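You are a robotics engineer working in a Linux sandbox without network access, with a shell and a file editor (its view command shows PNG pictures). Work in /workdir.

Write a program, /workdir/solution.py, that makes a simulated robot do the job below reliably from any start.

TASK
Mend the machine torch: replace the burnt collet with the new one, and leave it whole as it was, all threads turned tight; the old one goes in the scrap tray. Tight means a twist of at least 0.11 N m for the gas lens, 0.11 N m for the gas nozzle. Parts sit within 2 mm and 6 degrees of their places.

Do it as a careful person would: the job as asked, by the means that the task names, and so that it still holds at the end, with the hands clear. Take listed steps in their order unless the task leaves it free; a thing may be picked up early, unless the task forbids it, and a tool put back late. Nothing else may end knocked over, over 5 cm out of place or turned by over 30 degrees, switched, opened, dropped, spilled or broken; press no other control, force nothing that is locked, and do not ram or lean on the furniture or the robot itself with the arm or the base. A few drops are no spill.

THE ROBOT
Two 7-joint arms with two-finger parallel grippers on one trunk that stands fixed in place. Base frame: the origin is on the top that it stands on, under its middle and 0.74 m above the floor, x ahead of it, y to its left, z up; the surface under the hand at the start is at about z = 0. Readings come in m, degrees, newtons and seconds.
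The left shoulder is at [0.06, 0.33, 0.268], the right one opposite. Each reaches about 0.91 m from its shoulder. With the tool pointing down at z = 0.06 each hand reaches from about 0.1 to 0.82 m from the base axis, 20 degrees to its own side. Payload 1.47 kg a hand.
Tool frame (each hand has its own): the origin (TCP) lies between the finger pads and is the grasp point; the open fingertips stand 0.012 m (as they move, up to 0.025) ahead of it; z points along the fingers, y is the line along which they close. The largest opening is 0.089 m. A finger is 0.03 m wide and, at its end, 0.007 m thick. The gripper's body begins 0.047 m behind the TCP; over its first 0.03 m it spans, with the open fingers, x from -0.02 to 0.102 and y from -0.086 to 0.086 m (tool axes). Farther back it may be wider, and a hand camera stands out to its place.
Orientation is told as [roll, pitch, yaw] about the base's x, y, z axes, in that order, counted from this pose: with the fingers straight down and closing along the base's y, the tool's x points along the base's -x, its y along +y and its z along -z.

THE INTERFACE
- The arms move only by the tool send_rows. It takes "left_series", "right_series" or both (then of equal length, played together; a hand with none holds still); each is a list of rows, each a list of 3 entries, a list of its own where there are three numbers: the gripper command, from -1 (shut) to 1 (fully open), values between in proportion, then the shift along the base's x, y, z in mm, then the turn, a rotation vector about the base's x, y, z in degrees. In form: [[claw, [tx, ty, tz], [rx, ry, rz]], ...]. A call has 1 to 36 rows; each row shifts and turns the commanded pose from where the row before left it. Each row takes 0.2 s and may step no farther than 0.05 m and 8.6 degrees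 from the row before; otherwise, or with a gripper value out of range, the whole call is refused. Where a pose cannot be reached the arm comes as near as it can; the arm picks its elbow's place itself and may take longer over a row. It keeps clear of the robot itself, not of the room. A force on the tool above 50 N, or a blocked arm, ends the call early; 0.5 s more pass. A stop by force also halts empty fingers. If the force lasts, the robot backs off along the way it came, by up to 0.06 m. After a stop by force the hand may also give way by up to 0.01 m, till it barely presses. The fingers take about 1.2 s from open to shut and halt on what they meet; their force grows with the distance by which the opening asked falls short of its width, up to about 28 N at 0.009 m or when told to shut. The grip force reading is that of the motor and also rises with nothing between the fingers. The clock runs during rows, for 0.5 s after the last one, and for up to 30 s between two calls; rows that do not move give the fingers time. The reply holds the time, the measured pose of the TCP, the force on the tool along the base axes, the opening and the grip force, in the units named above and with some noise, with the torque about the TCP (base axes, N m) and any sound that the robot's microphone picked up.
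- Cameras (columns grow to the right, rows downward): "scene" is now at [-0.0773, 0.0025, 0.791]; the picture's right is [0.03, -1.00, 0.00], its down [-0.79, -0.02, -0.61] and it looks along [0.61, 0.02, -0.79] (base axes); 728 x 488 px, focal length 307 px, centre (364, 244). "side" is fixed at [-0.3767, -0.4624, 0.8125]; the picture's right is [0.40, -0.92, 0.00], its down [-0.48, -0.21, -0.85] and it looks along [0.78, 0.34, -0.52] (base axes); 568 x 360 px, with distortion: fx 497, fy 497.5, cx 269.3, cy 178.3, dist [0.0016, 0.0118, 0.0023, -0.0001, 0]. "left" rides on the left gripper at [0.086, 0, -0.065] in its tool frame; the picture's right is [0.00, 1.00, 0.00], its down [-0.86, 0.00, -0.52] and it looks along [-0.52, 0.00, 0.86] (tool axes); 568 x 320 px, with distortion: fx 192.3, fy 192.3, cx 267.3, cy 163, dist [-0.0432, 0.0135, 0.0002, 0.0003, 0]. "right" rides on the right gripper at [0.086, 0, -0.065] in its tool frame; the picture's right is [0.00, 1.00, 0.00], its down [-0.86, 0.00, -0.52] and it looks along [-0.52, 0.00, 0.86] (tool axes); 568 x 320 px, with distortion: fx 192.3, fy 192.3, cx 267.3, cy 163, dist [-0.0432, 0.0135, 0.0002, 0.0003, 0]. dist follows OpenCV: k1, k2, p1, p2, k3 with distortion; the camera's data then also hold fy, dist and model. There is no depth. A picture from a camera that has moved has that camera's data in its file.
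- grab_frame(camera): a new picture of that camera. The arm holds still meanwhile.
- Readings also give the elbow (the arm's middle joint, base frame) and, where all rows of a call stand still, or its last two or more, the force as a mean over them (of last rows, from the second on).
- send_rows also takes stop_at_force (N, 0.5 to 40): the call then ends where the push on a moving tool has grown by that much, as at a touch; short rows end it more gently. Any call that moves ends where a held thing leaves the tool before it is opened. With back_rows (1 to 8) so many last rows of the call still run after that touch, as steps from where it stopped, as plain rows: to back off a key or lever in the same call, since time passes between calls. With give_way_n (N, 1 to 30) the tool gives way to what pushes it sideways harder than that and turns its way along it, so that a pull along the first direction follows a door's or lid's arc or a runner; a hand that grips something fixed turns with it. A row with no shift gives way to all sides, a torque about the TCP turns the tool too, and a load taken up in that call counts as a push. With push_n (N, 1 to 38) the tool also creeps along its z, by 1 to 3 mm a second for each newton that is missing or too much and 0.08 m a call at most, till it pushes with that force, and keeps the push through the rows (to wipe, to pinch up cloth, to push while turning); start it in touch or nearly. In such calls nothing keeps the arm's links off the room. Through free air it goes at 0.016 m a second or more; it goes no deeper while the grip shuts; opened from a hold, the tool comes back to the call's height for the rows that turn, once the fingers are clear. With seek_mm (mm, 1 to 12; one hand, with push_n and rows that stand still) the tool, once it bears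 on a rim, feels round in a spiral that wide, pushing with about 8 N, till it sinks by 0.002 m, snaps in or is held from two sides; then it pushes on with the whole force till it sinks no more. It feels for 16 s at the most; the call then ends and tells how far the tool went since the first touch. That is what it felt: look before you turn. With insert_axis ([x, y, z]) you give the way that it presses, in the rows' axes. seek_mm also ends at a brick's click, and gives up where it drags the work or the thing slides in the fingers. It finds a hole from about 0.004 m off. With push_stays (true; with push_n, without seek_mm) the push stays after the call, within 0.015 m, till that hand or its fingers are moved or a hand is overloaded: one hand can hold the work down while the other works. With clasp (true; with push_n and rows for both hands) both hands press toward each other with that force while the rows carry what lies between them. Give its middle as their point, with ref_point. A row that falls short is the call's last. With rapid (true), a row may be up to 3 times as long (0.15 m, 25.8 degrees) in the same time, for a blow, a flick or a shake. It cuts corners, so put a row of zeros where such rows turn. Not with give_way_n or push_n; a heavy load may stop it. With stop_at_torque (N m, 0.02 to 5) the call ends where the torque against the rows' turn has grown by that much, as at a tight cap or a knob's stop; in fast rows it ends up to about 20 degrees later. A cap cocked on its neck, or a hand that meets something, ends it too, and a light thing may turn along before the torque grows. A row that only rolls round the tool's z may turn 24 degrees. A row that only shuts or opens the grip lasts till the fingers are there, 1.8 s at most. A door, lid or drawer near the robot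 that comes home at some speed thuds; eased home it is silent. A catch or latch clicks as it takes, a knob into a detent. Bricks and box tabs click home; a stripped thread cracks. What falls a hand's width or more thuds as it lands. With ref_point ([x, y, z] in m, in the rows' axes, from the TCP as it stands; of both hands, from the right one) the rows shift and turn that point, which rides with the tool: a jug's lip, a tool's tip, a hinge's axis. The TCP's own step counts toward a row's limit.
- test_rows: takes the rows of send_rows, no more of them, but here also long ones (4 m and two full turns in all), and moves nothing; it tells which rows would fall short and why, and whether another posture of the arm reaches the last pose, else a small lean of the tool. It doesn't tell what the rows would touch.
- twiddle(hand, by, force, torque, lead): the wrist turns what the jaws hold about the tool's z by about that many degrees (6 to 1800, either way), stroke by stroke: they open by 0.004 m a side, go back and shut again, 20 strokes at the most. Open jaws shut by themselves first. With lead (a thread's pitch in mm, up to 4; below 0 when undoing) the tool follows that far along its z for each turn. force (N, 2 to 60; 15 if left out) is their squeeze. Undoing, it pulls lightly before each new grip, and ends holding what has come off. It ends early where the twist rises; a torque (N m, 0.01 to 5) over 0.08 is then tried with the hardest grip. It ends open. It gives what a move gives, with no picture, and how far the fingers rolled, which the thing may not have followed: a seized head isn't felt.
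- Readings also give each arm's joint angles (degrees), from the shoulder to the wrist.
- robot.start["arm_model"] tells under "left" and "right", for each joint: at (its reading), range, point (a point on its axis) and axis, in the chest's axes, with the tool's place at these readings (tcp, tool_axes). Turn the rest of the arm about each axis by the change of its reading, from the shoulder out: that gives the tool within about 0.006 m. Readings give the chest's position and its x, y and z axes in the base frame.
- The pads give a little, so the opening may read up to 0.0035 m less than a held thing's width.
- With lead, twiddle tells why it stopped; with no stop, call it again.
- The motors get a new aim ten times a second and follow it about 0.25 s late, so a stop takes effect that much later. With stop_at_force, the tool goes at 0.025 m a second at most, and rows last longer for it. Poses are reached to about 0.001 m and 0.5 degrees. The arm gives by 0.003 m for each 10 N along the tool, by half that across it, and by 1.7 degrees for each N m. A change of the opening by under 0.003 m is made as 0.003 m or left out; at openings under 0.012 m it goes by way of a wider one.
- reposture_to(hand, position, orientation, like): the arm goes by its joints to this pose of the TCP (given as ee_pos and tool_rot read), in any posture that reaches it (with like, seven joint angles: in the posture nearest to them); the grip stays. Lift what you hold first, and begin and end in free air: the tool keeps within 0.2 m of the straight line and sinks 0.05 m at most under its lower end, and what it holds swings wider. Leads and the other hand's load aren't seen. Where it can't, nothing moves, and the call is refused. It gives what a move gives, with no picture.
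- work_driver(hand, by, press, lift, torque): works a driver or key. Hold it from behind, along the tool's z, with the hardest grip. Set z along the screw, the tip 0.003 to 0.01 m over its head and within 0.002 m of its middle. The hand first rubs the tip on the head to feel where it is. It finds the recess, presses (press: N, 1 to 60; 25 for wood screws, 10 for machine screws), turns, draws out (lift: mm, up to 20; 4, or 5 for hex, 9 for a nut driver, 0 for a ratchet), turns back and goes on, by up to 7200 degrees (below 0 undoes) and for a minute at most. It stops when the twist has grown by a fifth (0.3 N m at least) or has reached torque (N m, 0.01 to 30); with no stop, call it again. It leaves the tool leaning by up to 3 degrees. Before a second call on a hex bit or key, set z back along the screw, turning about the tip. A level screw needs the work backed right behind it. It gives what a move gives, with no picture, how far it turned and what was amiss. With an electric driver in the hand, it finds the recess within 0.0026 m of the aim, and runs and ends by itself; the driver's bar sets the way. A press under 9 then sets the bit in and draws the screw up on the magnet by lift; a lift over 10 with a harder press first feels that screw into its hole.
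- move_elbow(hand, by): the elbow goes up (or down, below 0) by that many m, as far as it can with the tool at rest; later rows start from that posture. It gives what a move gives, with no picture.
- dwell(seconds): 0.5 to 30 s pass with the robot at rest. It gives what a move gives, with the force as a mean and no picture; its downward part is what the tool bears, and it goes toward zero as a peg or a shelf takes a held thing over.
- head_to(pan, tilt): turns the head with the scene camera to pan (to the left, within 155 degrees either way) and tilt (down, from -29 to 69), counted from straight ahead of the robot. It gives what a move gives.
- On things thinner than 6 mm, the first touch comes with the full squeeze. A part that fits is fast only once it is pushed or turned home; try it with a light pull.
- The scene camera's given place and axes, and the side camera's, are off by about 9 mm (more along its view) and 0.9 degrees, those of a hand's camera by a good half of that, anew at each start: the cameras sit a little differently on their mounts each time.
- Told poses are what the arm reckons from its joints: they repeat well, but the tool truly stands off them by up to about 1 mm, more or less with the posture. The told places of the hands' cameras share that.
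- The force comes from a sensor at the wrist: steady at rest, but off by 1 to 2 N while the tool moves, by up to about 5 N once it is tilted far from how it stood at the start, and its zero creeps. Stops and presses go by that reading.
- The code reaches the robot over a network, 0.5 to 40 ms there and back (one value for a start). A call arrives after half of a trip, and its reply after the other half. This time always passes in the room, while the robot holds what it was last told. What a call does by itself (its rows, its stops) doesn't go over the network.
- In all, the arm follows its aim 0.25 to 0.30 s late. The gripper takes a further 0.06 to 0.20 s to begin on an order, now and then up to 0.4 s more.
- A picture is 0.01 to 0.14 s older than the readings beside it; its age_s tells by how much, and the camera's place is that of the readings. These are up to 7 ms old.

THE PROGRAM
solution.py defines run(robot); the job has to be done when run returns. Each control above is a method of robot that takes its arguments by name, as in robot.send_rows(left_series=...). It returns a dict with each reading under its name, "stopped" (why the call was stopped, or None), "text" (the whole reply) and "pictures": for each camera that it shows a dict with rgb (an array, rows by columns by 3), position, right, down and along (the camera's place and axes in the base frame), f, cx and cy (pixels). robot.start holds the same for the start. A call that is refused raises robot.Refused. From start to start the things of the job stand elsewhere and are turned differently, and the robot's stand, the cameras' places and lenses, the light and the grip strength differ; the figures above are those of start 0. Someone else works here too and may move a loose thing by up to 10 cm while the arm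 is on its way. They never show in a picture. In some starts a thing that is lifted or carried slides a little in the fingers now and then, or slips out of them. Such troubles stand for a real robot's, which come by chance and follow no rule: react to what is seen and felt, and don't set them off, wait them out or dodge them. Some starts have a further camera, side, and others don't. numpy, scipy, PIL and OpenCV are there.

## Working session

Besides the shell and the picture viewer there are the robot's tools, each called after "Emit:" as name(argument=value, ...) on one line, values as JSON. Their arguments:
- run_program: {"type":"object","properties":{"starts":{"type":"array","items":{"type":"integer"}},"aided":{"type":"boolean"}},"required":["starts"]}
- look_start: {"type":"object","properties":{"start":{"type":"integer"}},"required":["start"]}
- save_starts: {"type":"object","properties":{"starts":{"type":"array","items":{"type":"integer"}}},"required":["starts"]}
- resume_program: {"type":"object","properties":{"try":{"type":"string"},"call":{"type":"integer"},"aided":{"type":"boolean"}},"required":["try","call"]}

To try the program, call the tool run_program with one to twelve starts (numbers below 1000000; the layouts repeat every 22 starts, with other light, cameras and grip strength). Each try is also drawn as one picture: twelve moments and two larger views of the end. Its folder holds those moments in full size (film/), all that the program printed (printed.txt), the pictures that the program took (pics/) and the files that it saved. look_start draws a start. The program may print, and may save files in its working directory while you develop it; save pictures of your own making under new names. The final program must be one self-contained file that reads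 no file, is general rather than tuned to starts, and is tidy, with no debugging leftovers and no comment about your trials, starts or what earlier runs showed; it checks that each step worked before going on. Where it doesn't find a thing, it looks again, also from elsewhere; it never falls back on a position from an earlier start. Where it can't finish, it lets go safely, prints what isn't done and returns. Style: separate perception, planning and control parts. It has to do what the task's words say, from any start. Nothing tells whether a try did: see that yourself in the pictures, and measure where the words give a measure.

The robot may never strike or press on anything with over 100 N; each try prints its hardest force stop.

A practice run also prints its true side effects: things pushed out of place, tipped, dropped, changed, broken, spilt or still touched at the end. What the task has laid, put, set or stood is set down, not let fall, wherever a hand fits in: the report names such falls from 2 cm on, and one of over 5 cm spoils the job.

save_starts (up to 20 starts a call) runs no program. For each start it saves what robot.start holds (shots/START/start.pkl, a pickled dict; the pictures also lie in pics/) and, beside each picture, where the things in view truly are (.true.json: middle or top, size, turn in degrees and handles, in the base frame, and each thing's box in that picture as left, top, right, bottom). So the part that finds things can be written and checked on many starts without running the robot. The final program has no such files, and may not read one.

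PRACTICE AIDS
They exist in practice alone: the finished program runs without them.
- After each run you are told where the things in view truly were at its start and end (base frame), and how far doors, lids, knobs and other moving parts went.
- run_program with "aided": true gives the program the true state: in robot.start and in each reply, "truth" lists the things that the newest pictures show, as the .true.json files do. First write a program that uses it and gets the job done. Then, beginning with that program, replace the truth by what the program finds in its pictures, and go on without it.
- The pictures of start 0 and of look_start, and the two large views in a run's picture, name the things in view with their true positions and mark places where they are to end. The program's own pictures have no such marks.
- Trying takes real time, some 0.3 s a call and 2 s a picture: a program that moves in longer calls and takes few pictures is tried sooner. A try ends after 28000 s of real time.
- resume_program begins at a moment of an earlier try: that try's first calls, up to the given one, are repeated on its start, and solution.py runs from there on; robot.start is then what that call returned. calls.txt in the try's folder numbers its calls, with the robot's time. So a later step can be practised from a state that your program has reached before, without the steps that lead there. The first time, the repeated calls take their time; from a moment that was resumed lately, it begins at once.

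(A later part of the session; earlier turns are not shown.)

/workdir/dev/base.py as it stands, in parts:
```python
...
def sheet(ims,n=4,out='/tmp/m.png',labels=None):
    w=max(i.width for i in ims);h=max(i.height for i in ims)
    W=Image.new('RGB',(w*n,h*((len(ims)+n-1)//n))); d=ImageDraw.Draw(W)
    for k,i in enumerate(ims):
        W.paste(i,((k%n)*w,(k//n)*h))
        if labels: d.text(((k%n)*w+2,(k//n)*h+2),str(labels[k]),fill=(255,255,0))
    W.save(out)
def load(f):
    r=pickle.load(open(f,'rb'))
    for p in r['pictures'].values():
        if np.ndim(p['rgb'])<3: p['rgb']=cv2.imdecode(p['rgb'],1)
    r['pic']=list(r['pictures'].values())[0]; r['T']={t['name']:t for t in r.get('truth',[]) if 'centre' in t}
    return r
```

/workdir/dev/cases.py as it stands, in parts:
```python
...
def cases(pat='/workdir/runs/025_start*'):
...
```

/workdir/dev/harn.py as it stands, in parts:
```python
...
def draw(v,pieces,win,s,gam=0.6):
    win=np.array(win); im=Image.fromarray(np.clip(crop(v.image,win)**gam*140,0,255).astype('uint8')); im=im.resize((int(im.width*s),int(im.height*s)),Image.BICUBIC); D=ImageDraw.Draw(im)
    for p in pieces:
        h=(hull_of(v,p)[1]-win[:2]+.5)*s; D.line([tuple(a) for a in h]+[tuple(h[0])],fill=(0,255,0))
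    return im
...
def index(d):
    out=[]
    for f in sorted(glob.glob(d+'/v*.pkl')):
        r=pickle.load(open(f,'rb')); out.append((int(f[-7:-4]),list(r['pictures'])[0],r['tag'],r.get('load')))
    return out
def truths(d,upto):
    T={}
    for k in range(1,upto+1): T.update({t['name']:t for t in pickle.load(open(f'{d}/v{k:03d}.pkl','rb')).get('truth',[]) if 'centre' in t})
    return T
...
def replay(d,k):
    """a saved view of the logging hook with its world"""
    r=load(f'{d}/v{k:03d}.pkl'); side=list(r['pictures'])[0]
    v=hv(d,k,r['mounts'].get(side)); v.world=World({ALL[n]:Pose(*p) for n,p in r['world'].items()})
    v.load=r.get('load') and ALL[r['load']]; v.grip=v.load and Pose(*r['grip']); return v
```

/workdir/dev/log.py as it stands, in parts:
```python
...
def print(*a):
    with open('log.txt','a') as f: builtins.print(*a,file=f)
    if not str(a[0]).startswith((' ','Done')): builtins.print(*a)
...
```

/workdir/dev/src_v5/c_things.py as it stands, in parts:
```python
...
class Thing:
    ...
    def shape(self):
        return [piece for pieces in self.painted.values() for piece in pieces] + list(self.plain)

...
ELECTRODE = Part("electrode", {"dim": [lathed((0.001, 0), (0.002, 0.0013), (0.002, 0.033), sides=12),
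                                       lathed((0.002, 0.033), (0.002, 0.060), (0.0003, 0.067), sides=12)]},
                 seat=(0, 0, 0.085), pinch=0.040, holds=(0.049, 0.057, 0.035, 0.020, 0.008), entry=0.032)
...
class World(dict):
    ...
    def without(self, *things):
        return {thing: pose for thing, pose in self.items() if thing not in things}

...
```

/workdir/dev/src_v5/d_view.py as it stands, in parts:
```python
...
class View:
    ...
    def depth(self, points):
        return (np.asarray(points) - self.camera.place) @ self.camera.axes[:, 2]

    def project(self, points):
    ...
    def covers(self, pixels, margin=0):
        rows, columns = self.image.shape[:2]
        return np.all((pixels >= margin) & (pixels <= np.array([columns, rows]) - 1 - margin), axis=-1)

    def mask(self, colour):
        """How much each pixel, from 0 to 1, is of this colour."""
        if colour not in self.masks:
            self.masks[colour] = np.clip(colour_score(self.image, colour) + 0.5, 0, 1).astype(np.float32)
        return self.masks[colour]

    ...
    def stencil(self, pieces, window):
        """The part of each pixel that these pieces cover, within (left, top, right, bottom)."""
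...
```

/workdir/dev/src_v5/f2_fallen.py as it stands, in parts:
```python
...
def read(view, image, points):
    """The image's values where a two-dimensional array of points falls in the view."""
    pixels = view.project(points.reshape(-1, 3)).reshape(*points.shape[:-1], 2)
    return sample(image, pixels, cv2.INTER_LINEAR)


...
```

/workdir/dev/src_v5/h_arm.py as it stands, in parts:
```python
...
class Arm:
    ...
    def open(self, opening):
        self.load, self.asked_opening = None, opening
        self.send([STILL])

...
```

```bash
cd /workdir && cat dev/log.py dev/drop.py dev/show.sh dev/ev.sh dev/harn.py dev/edit.py; ls dev; ls -d runs/* tries/* 2>/dev/null | tail -5; ls
```

```text
# ---- development only: logging
import pickle, time, traceback
np.set_printoptions(precision=4,suppress=True,linewidth=200)
NAMES={ELECTRODE:'pointed tungsten electrode'}
def tname(t): return NAMES.get(t,t.name)
def true_pose(thing,t):
    c=np.array(t['centre']); z=t['foot_top_z'][0]
    if thing is GUIDE: return Pose.level(c[0],c[1],z,t['yaw'])*Pose((0.013,0,0))
    if t['tilt']>20: return Pose(c,turn('z',t['yaw'])@turn('y',t['tilt']))
    return Pose.level(c[0],c[1],z,t['yaw'])
# ---- hooks
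import builtins
def print(*a):
    with open('log.txt','a') as f: builtins.print(*a,file=f)
    if not str(a[0]).startswith((' ','Done')): builtins.print(*a)
DEV=dict(n=0,seen={},truth={},job=None)
def _mid(thing,pose):
    c=np.vstack(thing.shape); return pose((c.min(0)+c.max(0))/2)
def _off(thing,pose):
    t=DEV['seen'].get(tname(thing))
    lean=np.round(np.degrees(np.arccos(np.clip(pose.axes[2,2],-1,1))),1)
    s=f'{thing.name} at {pose.place} yaw {pose.yaw:.1f} lean {lean}'
    if thing is TORCH:
        t=DEV['seen'].get('insulator ring')
        return s+(f' ERR {np.round(1000*(pose.place-t["centre"])[:2],1)}' if t else '')
    return s+(f' ERR {np.round(1000*(_mid(thing,pose)-t["centre"]),1)} tyaw {t["yaw"]} ttilt {t["tilt"]}' if t else '')
_init=Job.__init__
def init(self,robot):
    _init(self,robot); DEV['job']=self
    grab=robot.grab_frame
    class R:
        def __getattr__(s,k): return getattr(robot,k)
        def grab_frame(s,camera):
            r=grab(camera=camera); DEV['n']+=1; job=DEV['job']
            DEV['seen']={t['name']:t for t in r.get('truth',[]) if 'centre' in t}
            arm=next((a for a in job.arms if a.side==camera),None)
            for n,t in DEV['seen'].items():
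                o=DEV['truth'].get(n)
                if o and n not in DEV.get('touched',()) and np.abs(np.subtract(o['centre'],t['centre'])).max()>0.003: print('   MOVED',n,o['centre'],t['centre'],t['yaw'],t['tilt'])
            DEV['truth'].update(DEV['seen']); DEV['touched']={tname(a.load) for a in job.arms if a.load}
            extra=dict(world={t.name:(p.place,p.axes) for t,p in job.world.items()},mounts=dict(job.eyes.mounts))
            if arm: extra.update(tool=(arm.tool.place,arm.tool.axes),opening=arm.opening,load=arm.load and arm.load.name,grip=arm.load and (arm.grip.place,arm.grip.axes))
            q=dict(r); q['pictures']={k:dict(v,rgb=cv2.imencode('.png',np.asarray(v['rgb']))[1]) for k,v in r['pictures'].items()}
            tag=traceback.extract_stack()[-4].name
            pickle.dump(dict(q,**extra,tag=tag),open('v%03d.pkl'%DEV['n'],'wb')); print('   v%03d'%DEV['n'],camera,tag)
            return r
    self.eyes.robot=R()
Job.__init__=init
def _wrap(name,which):
    f=getattr(Eyes,name)
    def g(self,*a,**k):
        t0=time.process_time(); r=f(self,*a,**k); th=which(a)
        if name=='check_grip': d=_off(a[0].load,a[0].tool*a[0].grip)
        else: d=_off(th,self.world[th]) if th in self.world else th.name
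        print('   *',name,r,d,'cpu %.1f'%(time.process_time()-t0)); return r
    setattr(Eyes,name,g)
for _n,_w in dict(find_torch=lambda a:TORCH,calibrate=lambda a:TORCH,find_loose=lambda a:a[1],find_part=lambda a:a[1],refine=lambda a:a[1],measure_lean=lambda a:ELECTRODE,check_grip=lambda a:None).items(): _wrap(_n,_w)
_misses=Eyes.misses
def misses(self,view,thing,held=None):
    r=_misses(self,view,thing,held)
    if r: print('   * MISSES',_off(thing,self.world[thing]))
    return r
Eyes.misses=misses
_send=Arm.send
def send(self,moves,**o):
    try: return _send(self,moves,**o)
    finally:
        if self.load: DEV.setdefault('touched',set()).add(tname(self.load))
        l=self.readings;h=self.side; st=traceback.extract_stack()
        extra=' | '.join(x for x in l['text'].split('\n') if not x.startswith(('clock','left_','right_','chest','head','left joints','right joints')))
        print('     ',h[0],'/'.join(f.name for f in st[-4:-1]),len(moves),'t',l['clock'],'p',l[h+'_ee_pos'],'e',np.round(1000*(self.tool.place-self.aim.place),1),'r',l[h+'_tool_rot'],'F',l[h+'_force'],'Tz',l[h+'_wrist_torque'][2],'w',l[h+'_width'],'j',[int(a) for a in l[h+'_joint angles']],extra[:400])
Arm.send=send

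# ---- development only: let parts fall on the way, to practise the recovery
_carry=Job.carry
def carry(self,part,destination):
    if 'rng' not in DEV:
        DEV['rng']=np.random.default_rng(int(abs(self.world[TORCH].place[0]*1e7))%100000)
        DEV['plan']=set(DEV['rng'].choice(DROPS,NDROPS,replace=False).tolist()); print('plan',sorted(DEV['plan']))
    k=10-len(self.steps)
    if k in DEV['plan']: DEV['plan'].discard(k); DEV['drop']=True
    return _carry(self,part,destination)
Job.carry=carry
_send2=Arm.send
def send2(self,moves,**o):
    if DEV.pop('drop',False):
        k=int(len(moves)*DEV['rng'].uniform(0.15,0.95)); part=self.load
        _send2(self,moves[:max(k,1)])
        self.load=None; self.asked_opening=self.opening+0.012
        print('DROP',part.name,(self.tool*self.grip).place)
        _send2(self,(moves[k:]+[STILL]*3)[:3]); self.asked_opening=0.0; _send2(self,[STILL])
        raise Slip(part,self.tool.place)
    return _send2(self,moves,**o)
Arm.send=send2
DROPS,NDROPS=list(range(10)),3
#!/bin/bash
# show.sh run from-pattern n
grep -A${3:-60} -m1 -E "$2" /workdir/runs/$1/log.txt | sed -E 's/ j \[[^]]*\]//; s/\(right hand\): the force on the tool changed by as much as was asked.*/TOUCH/; s/\(left hand\): the force on the tool changed by as much as was asked.*/TOUCH/; s#/follow/send2?##; s#/send2##' | cut -c1-${4:-190}
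#!/bin/bash
# ev.sh run from-pattern n : events only
grep -A2000 -m1 -E "$2" /workdir/runs/$1/log.txt | grep -E "DROP|Trying|Stopped|While|\*|MOVED|heard|Done|stopped|out of reach|shut_on|/open" | sed -E 's/ j \[[^]]*\]//; s/\((right|left) hand\): the force on the tool changed by as much as was asked.*/TOUCH/; s#/follow/send2?##; s#/send2##; s/ e \[[^]]*\]//; s/ Tz [-0-9.]*//; s/ cpu.*//' | head -${3:-60} | cut -c1-${4:-175}
exec(open('/workdir/dev/base.py').read())
exec(open('/workdir/dev/log.py').read().split('# ---- hooks')[0])
import sys
RUNS=sorted(glob.glob('/workdir/runs/018_start*')+glob.glob('/workdir/runs/020_start*'))
THINGS=[HOLDER,TRAY,SLOTTED_BLOCK,LEAFLET,NEW_COLLET,OLD_COLLET,ELECTRODE,LENS,NOZZLE,GUIDE]
BYNAME={t.name:t for t in THINGS}
def without(W,*l): return {t:p for t,p in W.items() if t not in l}
def hv(d,k,mount=None):
    r=load(f'{d}/v{k:03d}.pkl')
    if 'tool' in r:
        tool=Pose(*r['tool']); v=View(r['pic'],mount,finger_pieces(tool,r['opening'])); v.tool=tool
    else: v=View(r['pic'],mount)
    v.r=r; v.side=list(r['pictures'])[0]; v.k=k; return v
def draw(v,pieces,win,s,gam=0.6):
    win=np.array(win); im=Image.fromarray(np.clip(crop(v.image,win)**gam*140,0,255).astype('uint8')); im=im.resize((int(im.width*s),int(im.height*s)),Image.BICUBIC); D=ImageDraw.Draw(im)
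    for p in pieces:
        h=(hull_of(v,p)[1]-win[:2]+.5)*s; D.line([tuple(a) for a in h]+[tuple(h[0])],fill=(0,255,0))
    return im
def around(v,p,h): c=v.project(p)[0].astype(int); return (c[0]-h,c[1]-h,c[0]+h,c[1]+h)
def err(a,b): return np.round([*(1000*(a.place-b.place)[:2]),wrap(a.yaw-b.yaw)],1)
def cal(d):
    c=pickle.load(open(d+'/cal.pkl','rb')); c['torch']=Pose(*c['torch']); return c
def index(d):
    out=[]
    for f in sorted(glob.glob(d+'/v*.pkl')):
        r=pickle.load(open(f,'rb')); out.append((int(f[-7:-4]),list(r['pictures'])[0],r['tag'],r.get('load')))
    return out
def truths(d,upto):
    T={}
    for k in range(1,upto+1): T.update({t['name']:t for t in pickle.load(open(f'{d}/v{k:03d}.pkl','rb')).get('truth',[]) if 'centre' in t})
    return T
def states(d):
    """yield (view, world from truth-ish) for each hand view after calibration"""
    c=cal(d); T=truths(d,7); idx=index(d)
    for k,side,tag,ld in idx:
        r=pickle.load(open(f'{d}/v{k:03d}.pkl','rb')); now={t['name']:t for t in r.get('truth',[]) if 'centre' in t}; T.update(now)
        if k<8 or side!=c['side']: continue
        W={TORCH:c['torch']}
        for th in THINGS:
            if tname(th) in T and th.name!=ld:
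                p=true_pose(th,T[tname(th)])
                if isinstance(th,Part) and apart(p.place,c['torch'](th.seat))<0.004 and p.place[2]>0.08: p=c['torch']*Pose(th.seat)
                W[th]=p
        yield k,tag,ld and BYNAME[ld],W,now,c
ALL={t.name:t for t in THINGS+[TORCH]}
def replay(d,k):
    """a saved view of the logging hook with its world"""
    r=load(f'{d}/v{k:03d}.pkl'); side=list(r['pictures'])[0]
    v=hv(d,k,r['mounts'].get(side)); v.world=World({ALL[n]:Pose(*p) for n,p in r['world'].items()})
    v.load=r.get('load') and ALL[r['load']]; v.grip=v.load and Pose(*r['grip']); return v
def edit(p,*pairs):
    s=open(p).read()
    for a,b in pairs:
        assert s.count(a)==1,(p,a,s.count(a))
        s=s.replace(a,b)
    open(p,'w').write(s)
def between(p,a,b,new):
    s=open(p).read(); i=s.index(a); j=s.index(b,i) if b else len(s)
    open(p,'w').write(s[:i]+new+s[j:])
aided.py
base.py
build.sh
cam.py
cases.pkl
cases.py
drop.py
dry.py
e1.py
e10.py
e11.py
e12.py
e13.py
e14.py
e15.py
e2.py
e3.py
e4.py
e5.py
e6.py
e7.py
e8.py
e9.py
edit.py
ev.sh
eviews.pkl
fallen_worlds.pkl
harn.py
hook_break.py
kin.py
lib.py
log.py
mont.py
new_fit.py
p1.py
p2.py
p3.py
sheet.py
show.sh
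src_v1
src_v2
src_v3
src_v4
src_v5
t3.py
tq.py
truths.py
zoo.py
runs/027_start506
runs/027_start507
runs/027_start508
runs/027_start509
runs/027_start510
dev
pics
runs
shots
solution.py
src
start0
```

```bash
cd /workdir && cat dev/t3.py dev/base.py dev/cases.py | head -150
```

```text
exec(open('/workdir/dev/cases.py').read())
from multiprocessing import Pool
cv2.setNumThreads(1)
C=pickle.load(open('/workdir/dev/cases.pkl','rb'))
def mid(th,p): c=np.vstack(th.shape); return p((c.min(0)+c.max(0))/2)
def one(c):
    t=c['t']; part=ALL[c['name']]; t0=time.time()
    ws=views_of(c,'wide'); vs=views_of(c,'close'); W=World(ws[0].world.without(part)); others=dict(W)
    s=sightings(ws,bare(part),others); s=[(v,p) for v,p in s if apart(p,c['near'])<0.35]; d=[np.linalg.norm(p-t['centre']) for _,p in s]
    k=next((i for i,x in enumerate(d) if x<0.04),None)
    txt=f"{c['id']} {c['name']} z {t['centre'][2]} far {apart(c['near'],t['centre']):.2f} wide rank {k} vote {None if k is None else round(float(s[k][0]),2)} others {[round(float(v),2) for i,(v,_) in enumerate(s) if d[i]>=0.04][:4]}"
    txt+=' sock '+str([round(agreement(vs,part,p,others,0.001)[0],2) for p in W.sockets(part) if apart(p.place,t['centre'])<0.15])
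    txt+=' widesock '+str([round(agreement(ws,part,p,others,0.001)[0],2) for p in W.sockets(part) if apart(p.place,c['near'])<0.15])
    e=Eyes(None,W); ok=e.find_part(vs,part,np.array(t['centre']))
    if ok: fit=W[part]; txt+=f" err {np.round(1000*(mid(part,fit)-t['centre']),1)} tilt {angle(fit.axes[:,2],UP):.0f}/{t['tilt']} low {1000*part.bottom(fit):.1f}"
    else: txt+=' NOT FOUND'
    return txt+' %.1fs'%(time.time()-t0),ok and (c['id'],c['d'],part.name,{k.name:(p.place,p.axes) for k,p in W.items()})
sel=[c for c in C if (len(sys.argv)<2 or c['name'] in sys.argv[1:])]
sel.sort(key=lambda c:c['name'])
out=[]
with Pool(2) as p:
    for txt,w in p.imap(one,sel):
        print(txt,flush=True)
        if w: out.append(w)
if len(sys.argv)<2: pickle.dump(out,open('/workdir/dev/fallen_worlds.pkl','wb'))
import pickle,glob,json,os,time
_src=''.join(open(f).read() for f in sorted(glob.glob('/workdir/src/*.py')))
exec(compile(_src,'solution','exec'))
from PIL import Image,ImageDraw
np.set_printoptions(precision=4,suppress=True,linewidth=200)
def V(f,cal=None,own=()):
    r=pickle.load(open(f,'rb')); return View(list(r['pictures'].values())[0],cal,own)
def overlay(v,items,win=None,s=4,margin=15):
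    if win is None: win=v.window([p for sh,po,_ in items for p in placed(sh,po)],margin)
    im=Image.fromarray(np.clip(crop(v.image,win)*120,0,255).astype('uint8')); im=im.resize((im.width*s,im.height*s),Image.BICUBIC); d=ImageDraw.Draw(im)
    for sh,po,hid in items:
        pts,_=outline(v,sh,po,hid)
        if len(pts):
            for u,w in (v.project(po(pts))-win[:2]+0.5)*s: d.point([u,w],fill=(0,255,0)); d.point([u-1,w],fill=(0,255,0))
    return im
def sheet(ims,n=4,out='/tmp/m.png',labels=None):
    w=max(i.width for i in ims);h=max(i.height for i in ims)
    W=Image.new('RGB',(w*n,h*((len(ims)+n-1)//n))); d=ImageDraw.Draw(W)
    for k,i in enumerate(ims):
        W.paste(i,((k%n)*w,(k//n)*h))
        if labels: d.text(((k%n)*w+2,(k//n)*h+2),str(labels[k]),fill=(255,255,0))
    W.save(out)
def load(f):
    r=pickle.load(open(f,'rb'))
    for p in r['pictures'].values():
        if np.ndim(p['rgb'])<3: p['rgb']=cv2.imdecode(p['rgb'],1)
    r['pic']=list(r['pictures'].values())[0]; r['T']={t['name']:t for t in r.get('truth',[]) if 'centre' in t}
    return r
exec(open('/workdir/dev/harn.py').read())
import re
def cases(pat='/workdir/runs/025_start*'):
    out=[]
    for d in sorted(glob.glob(pat)):
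        idx={k:(side,tag) for k,side,tag,_ in index(d)}
        for line in open(d+'/log.txt'):
            m=re.match(r'CASE (.*?) (\d+) (\[.*\])',line)
            if m:
                k=int(m[2]); ks={'wide':[],'close':[]}
                while k in idx and idx[k][1] in('wide','close','mend'):
                    if idx[k][1] in ks: ks[idx[k][1]].append(k)
                    k+=1
                c=dict(d=d,name=m[1],near=np.array(eval(m[3])),**ks); c['id']=d[-3:]+'/'+m[2]
                out.append(c)
    return out
def views_of(c,kind): return [replay(c['d'],k) for k in c[kind]]
def truth_of(c):
    t=None
    for k in c['wide']+c['close']:
        r=pickle.load(open(f"{c['d']}/v{k:03d}.pkl",'rb')); t={x['name']:x for x in r.get('truth',[])}.get(tname(ALL[c['name']]),t)
    return t
```

```bash
cd /workdir && dev/ev.sh 027_start501 "DROP" 80; echo; cat runs/027_start501/printed.txt
```

```text
DROP electrode [0.4284 0.1874 0.1418]
      l go 3 t 264.9 p [0.4069, 0.1681, 0.1758] r [0.1, 0.1, 149.4] F [0.7, 0.1, -0.6] w 0.0161 heard: thud
Trying again, since the electrode has left the fingers.
      l free_hand/open 1 t 267.2 p [0.4068, 0.1682, 0.1754] r [0.1, 0.1, 149.4] F [0.5, 0.2, -0.1] w 0.012 
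   * find_part False electrode
   * find_part False electrode
   * find_part False electrode
   * find_part False electrode
   * find_part False electrode
   * find_part False electrode
   * find_part False electrode
   * find_part True electrode at [0.5988 0.1817 0.0278] yaw -171.4 lean 33.8 ERR [266.2   3.7  49.6] tyaw 141.0 ttilt 90
      l approach/open 1 t 482.7 p [0.6201, 0.2202, 0.1244] r [0.1, 0.0, -97.7] F [0.5, 0.1, 0.0] w 0.024 
      l pick/shut_on 1 t 492.9 p [0.5666, 0.1926, 0.0825] r [0.2, 19.9, 161.5] F [0.5, 0.1, 0.3] w 0.0055 
   MOVED wire guide [0.585, 0.186, 0.035] [0.402, 0.172, 0.096] -25.0 33
   * check_grip None electrode at [0.3952 0.1774 0.0833] yaw 179.9 lean 0.3 ERR [ 80.   -6.6 110.8] tyaw 141.0 ttilt 90
   * refine True spares holder at [0.373  0.1322 0.    ] yaw 44.5 lean 0.0 ERR [-2.  -1.8  0. ] tyaw 45.0 ttilt 0
Trying again, since the electrode has left the fingers.
      l free_hand/open 1 t 501.5 p [0.4171, 0.1596, 0.1003] r [0.0, -14.8, 156.4] F [0.8, 0.4, -0.2] w 0.018 
   MOVED wire guide [0.402, 0.172, 0.096] [0.4, 0.167, 0.056] -45.0 88
   * MISSES wire guide at [0.5951 0.1775 0.    ] yaw -30.0 lean 0.0 ERR [184.2  16.8 -21.1] tyaw -45.0 ttilt 88
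   * find_loose False wire guide at [0.5951 0.1775 0.    ] yaw -30.0 lean 0.0 ERR [184.2  16.8 -21.1] tyaw -45.0 ttilt 88
   * MISSES gas lens at [0.5251 0.1075 0.    ] yaw -15.0 lean 0.0 ERR [-0.9 -0.5 -0. ] tyaw -8.0 ttilt 0
   * find_loose False gas lens at [0.5251 0.1075 0.    ] yaw -15.0 lean 0.0 ERR [-0.9 -0.5 -0. ] tyaw -8.0 ttilt 0
   * find_part False electrode
   * find_part False electrode
   * MISSES wire guide at [0.5951 0.1775 0.    ] yaw -30.0 lean 0.0 ERR [184.2  16.8 -21.1] tyaw -45.0 ttilt 88
   * find_loose False wire guide at [0.5951 0.1775 0.    ] yaw -30.0 lean 0.0 ERR [184.2  16.8 -21.1] tyaw -45.0 ttilt 88
   * find_part False electrode
   * find_part False electrode
   * MISSES wire guide at [0.5951 0.1775 0.    ] yaw -30.0 lean 0.0 ERR [184.2  16.8 -21.1] tyaw -45.0 ttilt 88
   * find_loose False wire guide at [0.5951 0.1775 0.    ] yaw -30.0 lean 0.0 ERR [184.2  16.8 -21.1] tyaw -45.0 ttilt 88
   * find_part False electrode
   * find_part False electrode
   * find_part False electrode
   * MISSES new collet at [0.4382 0.0552 0.    ] yaw 0.0 lean 0.0 ERR [-2.8 -1.8 -0.5] tyaw 124.0 ttilt 0
   * find_loose False new collet at [0.4382 0.0552 0.    ] yaw 0.0 lean 0.0 ERR [-2.8 -1.8 -0.5] tyaw 124.0 ttilt 0
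   * find_part False electrode
   * MISSES wire guide at [0.5951 0.1775 0.    ] yaw -30.0 lean 0.0 ERR [184.2  16.8 -21.1] tyaw -45.0 ttilt 88
   * find_loose False wire guide at [0.5951 0.1775 0.    ] yaw -30.0 lean 0.0 ERR [184.2  16.8 -21.1] tyaw -45.0 ttilt 88
   * find_part False electrode
   * MISSES wire guide at [0.5951 0.1775 0.    ] yaw -30.0 lean 0.0 ERR [184.2  16.8 -21.1] tyaw -45.0 ttilt 88
   * find_loose False wire guide at [0.5951 0.1775 0.    ] yaw -30.0 lean 0.0 ERR [184.2  16.8 -21.1] tyaw -45.0 ttilt 88
   * find_part False electrode
   * find_part False electrode
   * MISSES wire guide at [0.5951 0.1775 0.    ] yaw -30.0 lean 0.0 ERR [184.2  16.8 -21.1] tyaw -45.0 ttilt 88
   * find_loose False wire guide at [0.5951 0.1775 0.    ] yaw -30.0 lean 0.0 ERR [184.2  16.8 -21.1] tyaw -45.0 ttilt 88
   * find_part False electrode
   * MISSES wire guide at [0.5951 0.1775 0.    ] yaw -30.0 lean 0.0 ERR [184.2  16.8 -21.1] tyaw -45.0 ttilt 88
   * find_loose False wire guide at [0.5951 0.1775 0.    ] yaw -30.0 lean 0.0 ERR [184.2  16.8 -21.1] tyaw -45.0 ttilt 88
   * find_part False electrode
   * find_part False electrode
   * find_part False electrode
   * find_part False electrode
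   * MISSES wire guide at [0.5951 0.1775 0.    ] yaw -30.0 lean 0.0 ERR [184.2  16.8 -21.1] tyaw -45.0 ttilt 88
   * find_loose False wire guide at [0.5951 0.1775 0.    ] yaw -30.0 lean 0.0 ERR [184.2  16.8 -21.1] tyaw -45.0 ttilt 88
   * find_part False electrode
      l go 45 t 909.0 p [0.1421, 0.3626, 0.3203] r [0.2, -0.2, 139.2] F [1.1, 0.6, 0.4] w 0.018 left hand out of reach, approached as far as the arm can: row 1 (row 1: the arm
      l go 19 t 909.8 p [0.142, 0.3626, 0.3203] r [0.2, -0.2, 139.3] F [1.0, 0.5, 0.4] w 0.018 left hand out of reach, approached as far as the arm can: row 1 (row 1: the arm 
Trying again, since the arm has fallen short.
   * MISSES wire guide at [0.5951 0.1775 0.    ] yaw -30.0 lean 0.0 ERR [184.2  16.8 -21.1] tyaw -45.0 ttilt 88
   * find_loose False wire guide at [0.5951 0.1775 0.    ] yaw -30.0 lean 0.0 ERR [184.2  16.8 -21.1] tyaw -45.0 ttilt 88
   * MISSES gas lens at [0.5251 0.1075 0.    ] yaw -15.0 lean 0.0 ERR [-0.9 -0.5 -0. ] tyaw -8.0 ttilt 0
   * find_loose False gas lens at [0.5251 0.1075 0.    ] yaw -15.0 lean 0.0 ERR [-0.9 -0.5 -0. ] tyaw -8.0 ttilt 0
   * find_part False electrode
   * find_part False electrode
   * MISSES wire guide at [0.5951 0.1775 0.    ] yaw -30.0 lean 0.0 ERR [184.2  16.8 -21.1] tyaw -45.0 ttilt 88
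   * find_loose False wire guide at [0.5951 0.1775 0.    ] yaw -30.0 lean 0.0 ERR [184.2  16.8 -21.1] tyaw -45.0 ttilt 88
   * find_part False electrode
   * find_part False electrode
   * MISSES wire guide at [0.5951 0.1775 0.    ] yaw -30.0 lean 0.0 ERR [184.2  16.8 -21.1] tyaw -45.0 ttilt 88
   * find_loose False wire guide at [0.5951 0.1775 0.    ] yaw -30.0 lean 0.0 ERR [184.2  16.8 -21.1] tyaw -45.0 ttilt 88
   * find_part False electrode
   * find_part False electrode
   * find_part False electrode
   * find_part False electrode
   * find_part False electrode
   * MISSES new collet at [0.4382 0.0552 0.    ] yaw 0.0 lean 0.0 ERR [-2.8 -1.8 -0.5] tyaw 124.0 ttilt 0
   * find_loose False new collet at [0.4382 0.0552 0.    ] yaw 0.0 lean 0.0 ERR [-2.8 -1.8 -0.5] tyaw 124.0 ttilt 0
   * find_part False electrode

plan [3, 7, 8]
DROP electrode [0.4284 0.1874 0.1418]
Trying again, since the electrode has left the fingers.
Trying again, since the electrode has left the fingers.
Trying again, since the arm has fallen short.
Trying again, since the arm has fallen short.
Trying again, since the arm has fallen short.
Trying again, since the arm has fallen short.
Trying again, since the arm has fallen short.
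Trying again, since the arm has fallen short.
Trying again, since the arm has fallen short.
Trying again, since the arm has fallen short.
Trying again, since the arm has fallen short.
Trying again, since the arm has fallen short.
Stopped, since the electrode could not be moved.
While withdrawing: the arm has fallen short.
Not done: pull the electrode out.
Not done: put the burnt collet in the scrap tray.
Not done: fit the new collet.
Not done: fit the electrode.
Not done: screw the gas lens on.
Not done: screw the gas nozzle on.
Not done: fit the wire guide.
```

```bash
cd /workdir && cat > /tmp/ecases.py <<'EOF'
exec(open('/workdir/dev/harn.py').read())
import re
# all triples of close search views in runs 025-027 in which a fallen electrode is in truth, or a find_part electrode line follows
out=[]
for d in sorted(glob.glob('/workdir/runs/02[67]_start*')):
    lines=open(d+'/log.txt').read().split('\n'); last=[]
    for l in lines:
        m=re.match(r'\s+v(\d+) (\w+) (\w+)',l)
        if m: last.append(int(m[1]))
        m=re.match(r'\s+\* find_part (\w+) electrode(.*)',l)
        if m:
            ks=last[-3:]
            r=[pickle.load(open(f'{d}/v{k:03d}.pkl','rb')) for k in ks]
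            T=truths(d,ks[-1]).get('pointed tungsten electrode')
            zs=[x['tool'][0][2] for x in r]
            out.append(dict(d=d,ks=ks,found=m[1],t=T))
            print(d[-12:],ks,m[1],T['centre'],T['tilt'],np.round(zs,2),m[2][-60:])
pickle.dump(out,open('/workdir/dev/ecases.pkl','wb'))
EOF
python3 /tmp/ecases.py
```

```text
027_start501 [21, 22, 23] False [0.315, 0.184, 0.006] 90 [0.15 0.15 0.15]  cpu 0.1
027_start501 [24, 25, 26] False [0.315, 0.184, 0.006] 90 [0.15 0.15 0.15]  cpu 0.2
027_start501 [30, 31, 32] False [0.315, 0.184, 0.006] 90 [0.16 0.19 0.31]  cpu 0.2
027_start501 [36, 37, 38] False [0.315, 0.184, 0.006] 90 [0.23 0.23 0.23]  cpu 0.1
027_start501 [39, 40, 41] False [0.315, 0.184, 0.006] 90 [0.17 0.14 0.11]  cpu 0.1
027_start501 [45, 46, 47] False [0.315, 0.184, 0.006] 90 [0.11 0.11 0.26]  cpu 0.1
027_start501 [51, 52, 53] False [0.315, 0.184, 0.006] 90 [0.11 0.11 0.11]  cpu 0.0
027_start501 [57, 58, 59] True [0.315, 0.184, 0.006] 90 [0.12 0.12 0.12] an 33.8 ERR [266.2   3.7  49.6] tyaw 141.0 ttilt 90 cpu 10.0
027_start501 [65, 66, 67] False [0.315, 0.184, 0.006] 90 [0.15 0.15 0.15]  cpu 0.1
027_start501 [68, 69, 70] False [0.315, 0.184, 0.006] 90 [0.14 0.14 0.14]  cpu 0.1
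027_start501 [74, 75, 76] False [0.315, 0.184, 0.006] 90 [0.16 0.17 0.32]  cpu 0.2
027_start501 [77, 78, 79] False [0.315, 0.184, 0.006] 90 [0.11 0.11 0.11]  cpu 0.2
027_start501 [83, 84, 85] False [0.315, 0.184, 0.006] 90 [0.23 0.23 0.23]  cpu 0.2
027_start501 [86, 87, 88] False [0.315, 0.184, 0.006] 90 [0.14 0.14 0.11]  cpu 0.1
027_start501 [92, 93, 94] False [0.315, 0.184, 0.006] 90 [0.11 0.11 0.26]  cpu 0.1
027_start501 [98, 99, 100] False [0.315, 0.184, 0.006] 90 [0.11 0.11 0.11]  cpu 0.1
027_start501 [104, 105, 106] False [0.315, 0.184, 0.006] 90 [0.11 0.11 0.11]  cpu 0.1
027_start501 [110, 111, 112] False [0.315, 0.184, 0.006] 90 [0.18 0.18 0.18]  cpu 0.1
027_start501 [113, 114, 115] False [0.315, 0.184, 0.006] 90 [0.11 0.11 0.11]  cpu 0.2
027_start501 [119, 120, 121] False [0.315, 0.184, 0.006] 90 [0.11 0.11 0.11]  cpu 0.1
027_start501 [125, 126, 127] False [0.315, 0.184, 0.006] 90 [0.15 0.15 0.33]  cpu 0.2
027_start501 [128, 129, 130] False [0.315, 0.184, 0.006] 90 [0.24 0.24 0.33]  cpu 0.2
027_start501 [131, 132, 133] False [0.315, 0.184, 0.006] 90 [0.11 0.11 0.11]  cpu 0.1
027_start501 [134, 135, 136] False [0.315, 0.184, 0.006] 90 [0.18 0.18 0.18]  cpu 0.1
027_start501 [140, 141, 142] False [0.315, 0.184, 0.006] 90 [0.17 0.23 0.29]  cpu 0.1
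027_start501 [146, 147, 148] False [0.315, 0.184, 0.006] 90 [0.15 0.15 0.15]  cpu 0.1
027_start501 [149, 150, 151] False [0.315, 0.184, 0.006] 90 [0.13 0.13 0.13]  cpu 0.1
027_start501 [155, 156, 157] False [0.315, 0.184, 0.006] 90 [0.17 0.17 0.32]  cpu 0.2
027_start501 [158, 159, 160] False [0.315, 0.184, 0.006] 90 [0.11 0.11 0.11]  cpu 0.1
027_start501 [164, 165, 166] False [0.315, 0.184, 0.006] 90 [0.23 0.23 0.23]  cpu 0.2
027_start501 [167, 168, 169] False [0.315, 0.184, 0.006] 90 [0.14 0.14 0.11]  cpu 0.1
027_start501 [170, 171, 172] False [0.315, 0.184, 0.006] 90 [0.2 0.2 0.2]  cpu 0.1
027_start501 [176, 177, 178] False [0.315, 0.184, 0.006] 90 [0.16 0.16 0.16]  cpu 0.1
027_start501 [179, 180, 181] False [0.315, 0.184, 0.006] 90 [0.11 0.11 0.26]  cpu 0.2
027_start501 [185, 186, 187] False [0.315, 0.184, 0.006] 90 [0.11 0.11 0.11]  cpu 0.1
027_start501 [191, 192, 193] False [0.315, 0.184, 0.006] 90 [0.11 0.11 0.11]  cpu 0.1
027_start501 [197, 198, 199] False [0.315, 0.184, 0.006] 90 [0.11 0.11 0.11]  cpu 0.2
027_start501 [203, 204, 205] False [0.315, 0.184, 0.006] 90 [0.11 0.11 0.11]  cpu 0.1
027_start501 [209, 210, 211] False [0.315, 0.184, 0.006] 90 [0.11 0.11 0.11]  cpu 0.1
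027_start501 [212, 213, 214] False [0.315, 0.184, 0.006] 90 [0.15 0.15 0.24]  cpu 0.1
027_start501 [218, 219, 220] False [0.315, 0.184, 0.006] 90 [0.2  0.23 0.32]  cpu 0.1
027_start501 [221, 222, 223] False [0.315, 0.184, 0.006] 90 [0.17 0.23 0.29]  cpu 0.1
027_start501 [224, 225, 226] False [0.315, 0.184, 0.006] 90 [0.22 0.28 0.31]  cpu 0.1
027_start501 [230, 231, 232] False [0.315, 0.184, 0.006] 90 [0.15 0.15 0.15]  cpu 0.1
027_start501 [233, 234, 235] False [0.315, 0.184, 0.006] 90 [0.13 0.13 0.13]  cpu 0.1
027_start501 [239, 240, 241] False [0.315, 0.184, 0.006] 90 [0.11 0.11 0.11]  cpu 0.2
027_start501 [245, 246, 247] False [0.315, 0.184, 0.006] 90 [0.23 0.23 0.23]  cpu 0.2
027_start501 [248, 249, 250] False [0.315, 0.184, 0.006] 90 [0.17 0.17 0.32]  cpu 0.2
027_start501 [251, 252, 253] False [0.315, 0.184, 0.006] 90 [0.14 0.14 0.11]  cpu 0.1
027_start501 [254, 255, 256] False [0.315, 0.184, 0.006] 90 [0.12 0.12 0.12]  cpu 0.1
027_start501 [260, 261, 262] False [0.315, 0.184, 0.006] 90 [0.11 0.11 0.26]  cpu 0.2
027_start501 [266, 267, 268] False [0.315, 0.184, 0.006] 90 [0.11 0.11 0.11]  cpu 0.1
027_start501 [272, 273, 274] False [0.315, 0.184, 0.006] 90 [0.11 0.11 0.11]  cpu 0.1
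027_start502 [47, 48, 49] False [0.524, 0.02, 0.002] 90 [0.23 0.23 0.23]  cpu 0.4
027_start502 [50, 51, 52] False [0.524, 0.02, 0.002] 90 [0.14 0.14 0.14]  cpu 0.2
027_start502 [53, 54, 55] False [0.524, 0.02, 0.002] 90 [0.15 0.15 0.15]  cpu 0.2
027_start502 [56, 57, 58] True [0.524, 0.02, 0.002] 90 [0.14 0.14 0.14]  at [ 0.6382 -0.1273  0.0204] yaw -154.4 lean 49.8 cpu 10.5
027_start502 [63, 64, 65] True [0.524, 0.02, 0.002] 90 [0.14 0.14 0.14]  at [ 0.64   -0.1493  0.0242] yaw -14.7 lean 8.2 cpu 10.0
027_start502 [70, 71, 72] False [0.524, 0.02, 0.002] 90 [0.15 0.15 0.15]  at [ 0.64   -0.1493  0.0242] yaw -14.7 lean 8.2 cpu 0.2
027_start502 [73, 74, 75] True [0.524, 0.02, 0.002] 90 [0.15 0.15 0.15] 1.7 lean 90.0 ERR [1.4 1.  0. ] tyaw -47.0 ttilt 90 cpu 19.5
027_start502 [80, 81, 82] True [0.523, 0.019, 0.002] 90 [0.15 0.15 0.15] 4.2 lean 90.0 ERR [3.  1.5 0. ] tyaw -48.0 ttilt 90 cpu 19.3
027_start502 [92, 93, 94] True [0.2, -0.085, 0.002] 90 [0.12 0.12 0.12] 71.6 lean 90.0 ERR [1.1 2.7 0. ] tyaw -17.0 ttilt 90 cpu 8.0
027_start504 [47, 48, 49] True [0.59, -0.083, 0.002] 90 [0.23 0.23 0.23] 2 lean 90.0 ERR [-0.1  0.7  0. ] tyaw 59.0 ttilt 90 cpu 17.4
027_start504 [54, 55, 56] True [0.593, -0.077, 0.002] 90 [0.15 0.15 0.15]  at [ 0.565  -0.0617  0.002 ] yaw -28.9 lean 90.0 cpu 16.4
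027_start504 [61, 62, 63] True [0.595, -0.075, 0.002] 90 [0.15 0.15 0.15]  at [ 0.5667 -0.0596  0.002 ] yaw -32.2 lean 90.0 cpu 18.7
027_start504 [73, 74, 75] True [0.595, -0.075, 0.002] 90 [0.15 0.15 0.15] 25.6 lean 90.0 ERR [3.5 1.3 0. ] tyaw 61.0 ttilt 90 cpu 14.8
027_start504 [80, 81, 82] True [0.595, -0.076, 0.002] 90 [0.15 0.15 0.15] 3 lean 90.0 ERR [ 1.1 -0.6  0. ] tyaw 59.0 ttilt 90 cpu 16.1
027_start504 [88, 89, 90] True [0.254, -0.211, 0.002] 90 [0.14 0.14 0.14] -26.8 lean 90.0 ERR [0.9 1.2 0. ] tyaw 60.0 ttilt 90 cpu 8.0
027_start505 [47, 48, 49] False [0.517, -0.024, 0.009] 78 [0.23 0.23 0.23]  cpu 0.3
027_start505 [50, 51, 52] False [0.517, -0.024, 0.009] 78 [0.13 0.13 0.13]  cpu 0.2
027_start505 [53, 54, 55] False [0.517, -0.024, 0.009] 78 [0.17 0.17 0.17]  cpu 0.1
027_start505 [56, 57, 58] False [0.517, -0.024, 0.009] 78 [0.14 0.14 0.11]  cpu 0.2
027_start505 [59, 60, 61] False [0.517, -0.024, 0.009] 78 [0.16 0.16 0.16]  cpu 0.2
027_start505 [67, 68, 69] False [0.517, -0.024, 0.009] 78 [0.16 0.16 0.25]  cpu 0.2
027_start505 [73, 74, 75] False [0.517, -0.024, 0.009] 78 [0.14 0.14 0.14]  cpu 0.2
027_start505 [76, 77, 78] False [0.517, -0.024, 0.009] 78 [0.11 0.11 0.11]  cpu 0.1
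027_start505 [79, 80, 81] False [0.517, -0.024, 0.009] 78 [0.24 0.24 0.3 ]  cpu 0.1
027_start505 [85, 86, 87] False [0.517, -0.024, 0.009] 78 [0.11 0.11 0.11]  cpu 0.1
027_start505 [91, 92, 93] False [0.517, -0.024, 0.009] 78 [0.11 0.11 0.11]  cpu 0.1
027_start505 [97, 98, 99] True [0.517, -0.024, 0.009] 78 [0.15 0.15 0.15] lean 82.7 ERR [ 0.8 -0.9 -2. ] tyaw -108.0 ttilt 78 cpu 14.2
027_start505 [105, 106, 107] False [0.237, -0.201, 0.002] 90 [0.15 0.15 0.15] .1 lean 90.0 ERR [-0.6 -0.2 -0. ] tyaw 45.0 ttilt 90 cpu 0.2
027_start505 [108, 109, 110] True [0.237, -0.201, 0.002] 90 [0.11 0.11 0.11] .7 lean 90.0 ERR [-1.3  1.4  0. ] tyaw 45.0 ttilt 90 cpu 7.3
027_start505 [122, 123, 124] False [0.498, -0.144, 0.002] 90 [0.13 0.13 0.13] .0 lean 90.0 ERR [-0.9  0.3  0. ] tyaw 30.0 ttilt 90 cpu 0.2
027_start505 [125, 126, 127] True [0.498, -0.144, 0.002] 90 [0.11 0.11 0.11] .9 lean 90.0 ERR [-0.4  1.9  0. ] tyaw 30.0 ttilt 90 cpu 7.7
027_start505 [139, 140, 141] True [0.498, -0.144, 0.002] 90 [0.16 0.16 0.16] 120.3 lean 90.0 ERR [0.3 1.2 0. ] tyaw 30.0 ttilt 90 cpu 8.3
027_start505 [153, 154, 155] False [0.498, -0.144, 0.002] 90 [0.13 0.13 0.13] .0 lean 90.0 ERR [-0.9  0.3  0. ] tyaw 30.0 ttilt 90 cpu 0.2
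027_start505 [156, 157, 158] True [0.498, -0.144, 0.002] 90 [0.11 0.11 0.11] 115.3 lean 90.0 ERR [0.4 1.6 0. ] tyaw 30.0 ttilt 90 cpu 7.6
027_start506 [56, 57, 58] True [0.622, -0.142, 0.002] 90 [0.23 0.23 0.23] 4 lean 90.0 ERR [-0.4  0.1  0. ] tyaw 80.0 ttilt 90 cpu 17.7
027_start507 [28, 29, 30] False [0.61, -0.106, 0.014] 90 [0.15 0.15 0.15]  cpu 0.2
027_start507 [35, 36, 37] False [0.61, -0.106, 0.014] 90 [0.15 0.15 0.15]  cpu 0.1
027_start507 [42, 43, 44] False [0.61, -0.106, 0.014] 90 [0.15 0.15 0.15]  cpu 0.2
027_start507 [49, 50, 51] False [0.61, -0.106, 0.014] 90 [0.15 0.15 0.15]  cpu 0.2
027_start507 [56, 57, 58] False [0.61, -0.106, 0.014] 90 [0.15 0.15 0.15]  cpu 0.2
027_start507 [63, 64, 65] False [0.61, -0.106, 0.014] 90 [0.15 0.15 0.15]  cpu 0.2
027_start507 [70, 71, 72] False [0.61, -0.106, 0.014] 90 [0.15 0.15 0.15]  cpu 0.2
027_start507 [77, 78, 79] False [0.61, -0.106, 0.014] 90 [0.15 0.15 0.15]  cpu 0.1
027_start507 [84, 85, 86] False [0.61, -0.106, 0.014] 90 [0.15 0.15 0.15]  cpu 0.2
027_start510 [36, 37, 38] True [0.453, -0.062, 0.032] 90 [0.15 0.15 0.15] .2 lean 90.0 ERR [-3.2  1.   0. ] tyaw 86.0 ttilt 90 cpu 8.6
027_start510 [44, 45, 46] True [0.306, -0.167, 0.002] 90 [0.11 0.11 0.11] 9 lean 90.0 ERR [-3.4  1.2  0. ] tyaw -99.0 ttilt 90 cpu 8.1
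027_start510 [52, 53, 54] True [0.247, -0.125, 0.002] 90 [0.12 0.12 0.12] .9 lean 90.0 ERR [ 0.7 -1.9  0. ] tyaw 49.0 ttilt 90 cpu 9.6
```

```bash
cd /workdir && cat > /tmp/v1.py <<'EOF'
exec(open('/workdir/dev/cases.py').read())
E=pickle.load(open('/workdir/dev/ecases.pkl','rb'))
C=[c for c in pickle.load(open('/workdir/dev/cases.pkl','rb')) if c['name']=='electrode']
items=[(c['d'],k) for c in C for k in c['wide']+c['close']]
seen=set()
for e in E:
    key=(e['d'],tuple(e['t']['centre']))
    if key in seen: continue
    seen.add(key)
# every search view in the drop runs
for d in sorted({e['d'] for e in E}):
    for k,side,tag,ld in index(d):
        if tag in('search',) and k<110: items.append((d,k))
def vio(image,s=0.8):
    red,green,blue=cv2.split(cv2.GaussianBlur(image,(0,0),s))
    v=np.maximum(blue-green-2*np.maximum(green-red,0),0)
    return cv2.morphologyEx(v,cv2.MORPH_TOPHAT,np.ones((13,13),np.uint8))
ims=[];labels=[];fims=[];flabels=[]
for d,k in items:
    v=replay(d,k); t=v.r['T'].get('pointed tungsten electrode'); V_=vio(v.image)
    others=v.world.without(ELECTRODE); window=(0,0,*v.image.shape[1::-1])
    alike=[pose(p) for o,pose in others.items() for p in (o.shape if isinstance(o,Part) else o.plain)]
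    unsure=cv2.dilate(v.stencil(v.own+alike,window),np.ones((5,5)))
    M=np.zeros_like(V_); pk=None
    if t and t['tilt']>60:
        px=v.project(np.array([t['centre']]))[0]; r=int(0.04*192/max(v.depth(t['centre']),.03))
        cv2.circle(M,tuple(int(a) for a in px),r,1,-1)
        if v.covers(px,r):
            i=np.unravel_index(np.argmax(V_*M),V_.shape); pk=V_[i]; old=v.mask('violet')[i]
            ims.append(draw(v,[],(i[1]-12,i[0]-12,i[1]+12,i[0]+12),4)); labels.append(f'{d[-3:]}/{k}\n{pk:.2f} {old:.1f}\nd{v.depth(t["centre"]):.2f}')
    elif t:
        px=v.project(np.array([t['centre']]))[0]; cv2.circle(M,tuple(int(a) for a in px),40,1,-1)
    F=V_*(1-M)*(1-unsure); i=np.unravel_index(np.argmax(F),F.shape)
    if F[i]>0.07: fims.append(draw(v,[],(i[1]-24,i[0]-24,i[1]+24,i[0]+24),2)); flabels.append(f'{d[-3:]}/{k}\n{F[i]:.2f}')
print(len(ims),len(fims),len(items))
sheet(ims[:224],16,'/tmp/m.png',labels); sheet(fims[:224],16,'/tmp/m2.png',flabels)
EOF
python3 /tmp/v1.py
```

```text
60 73 96
```

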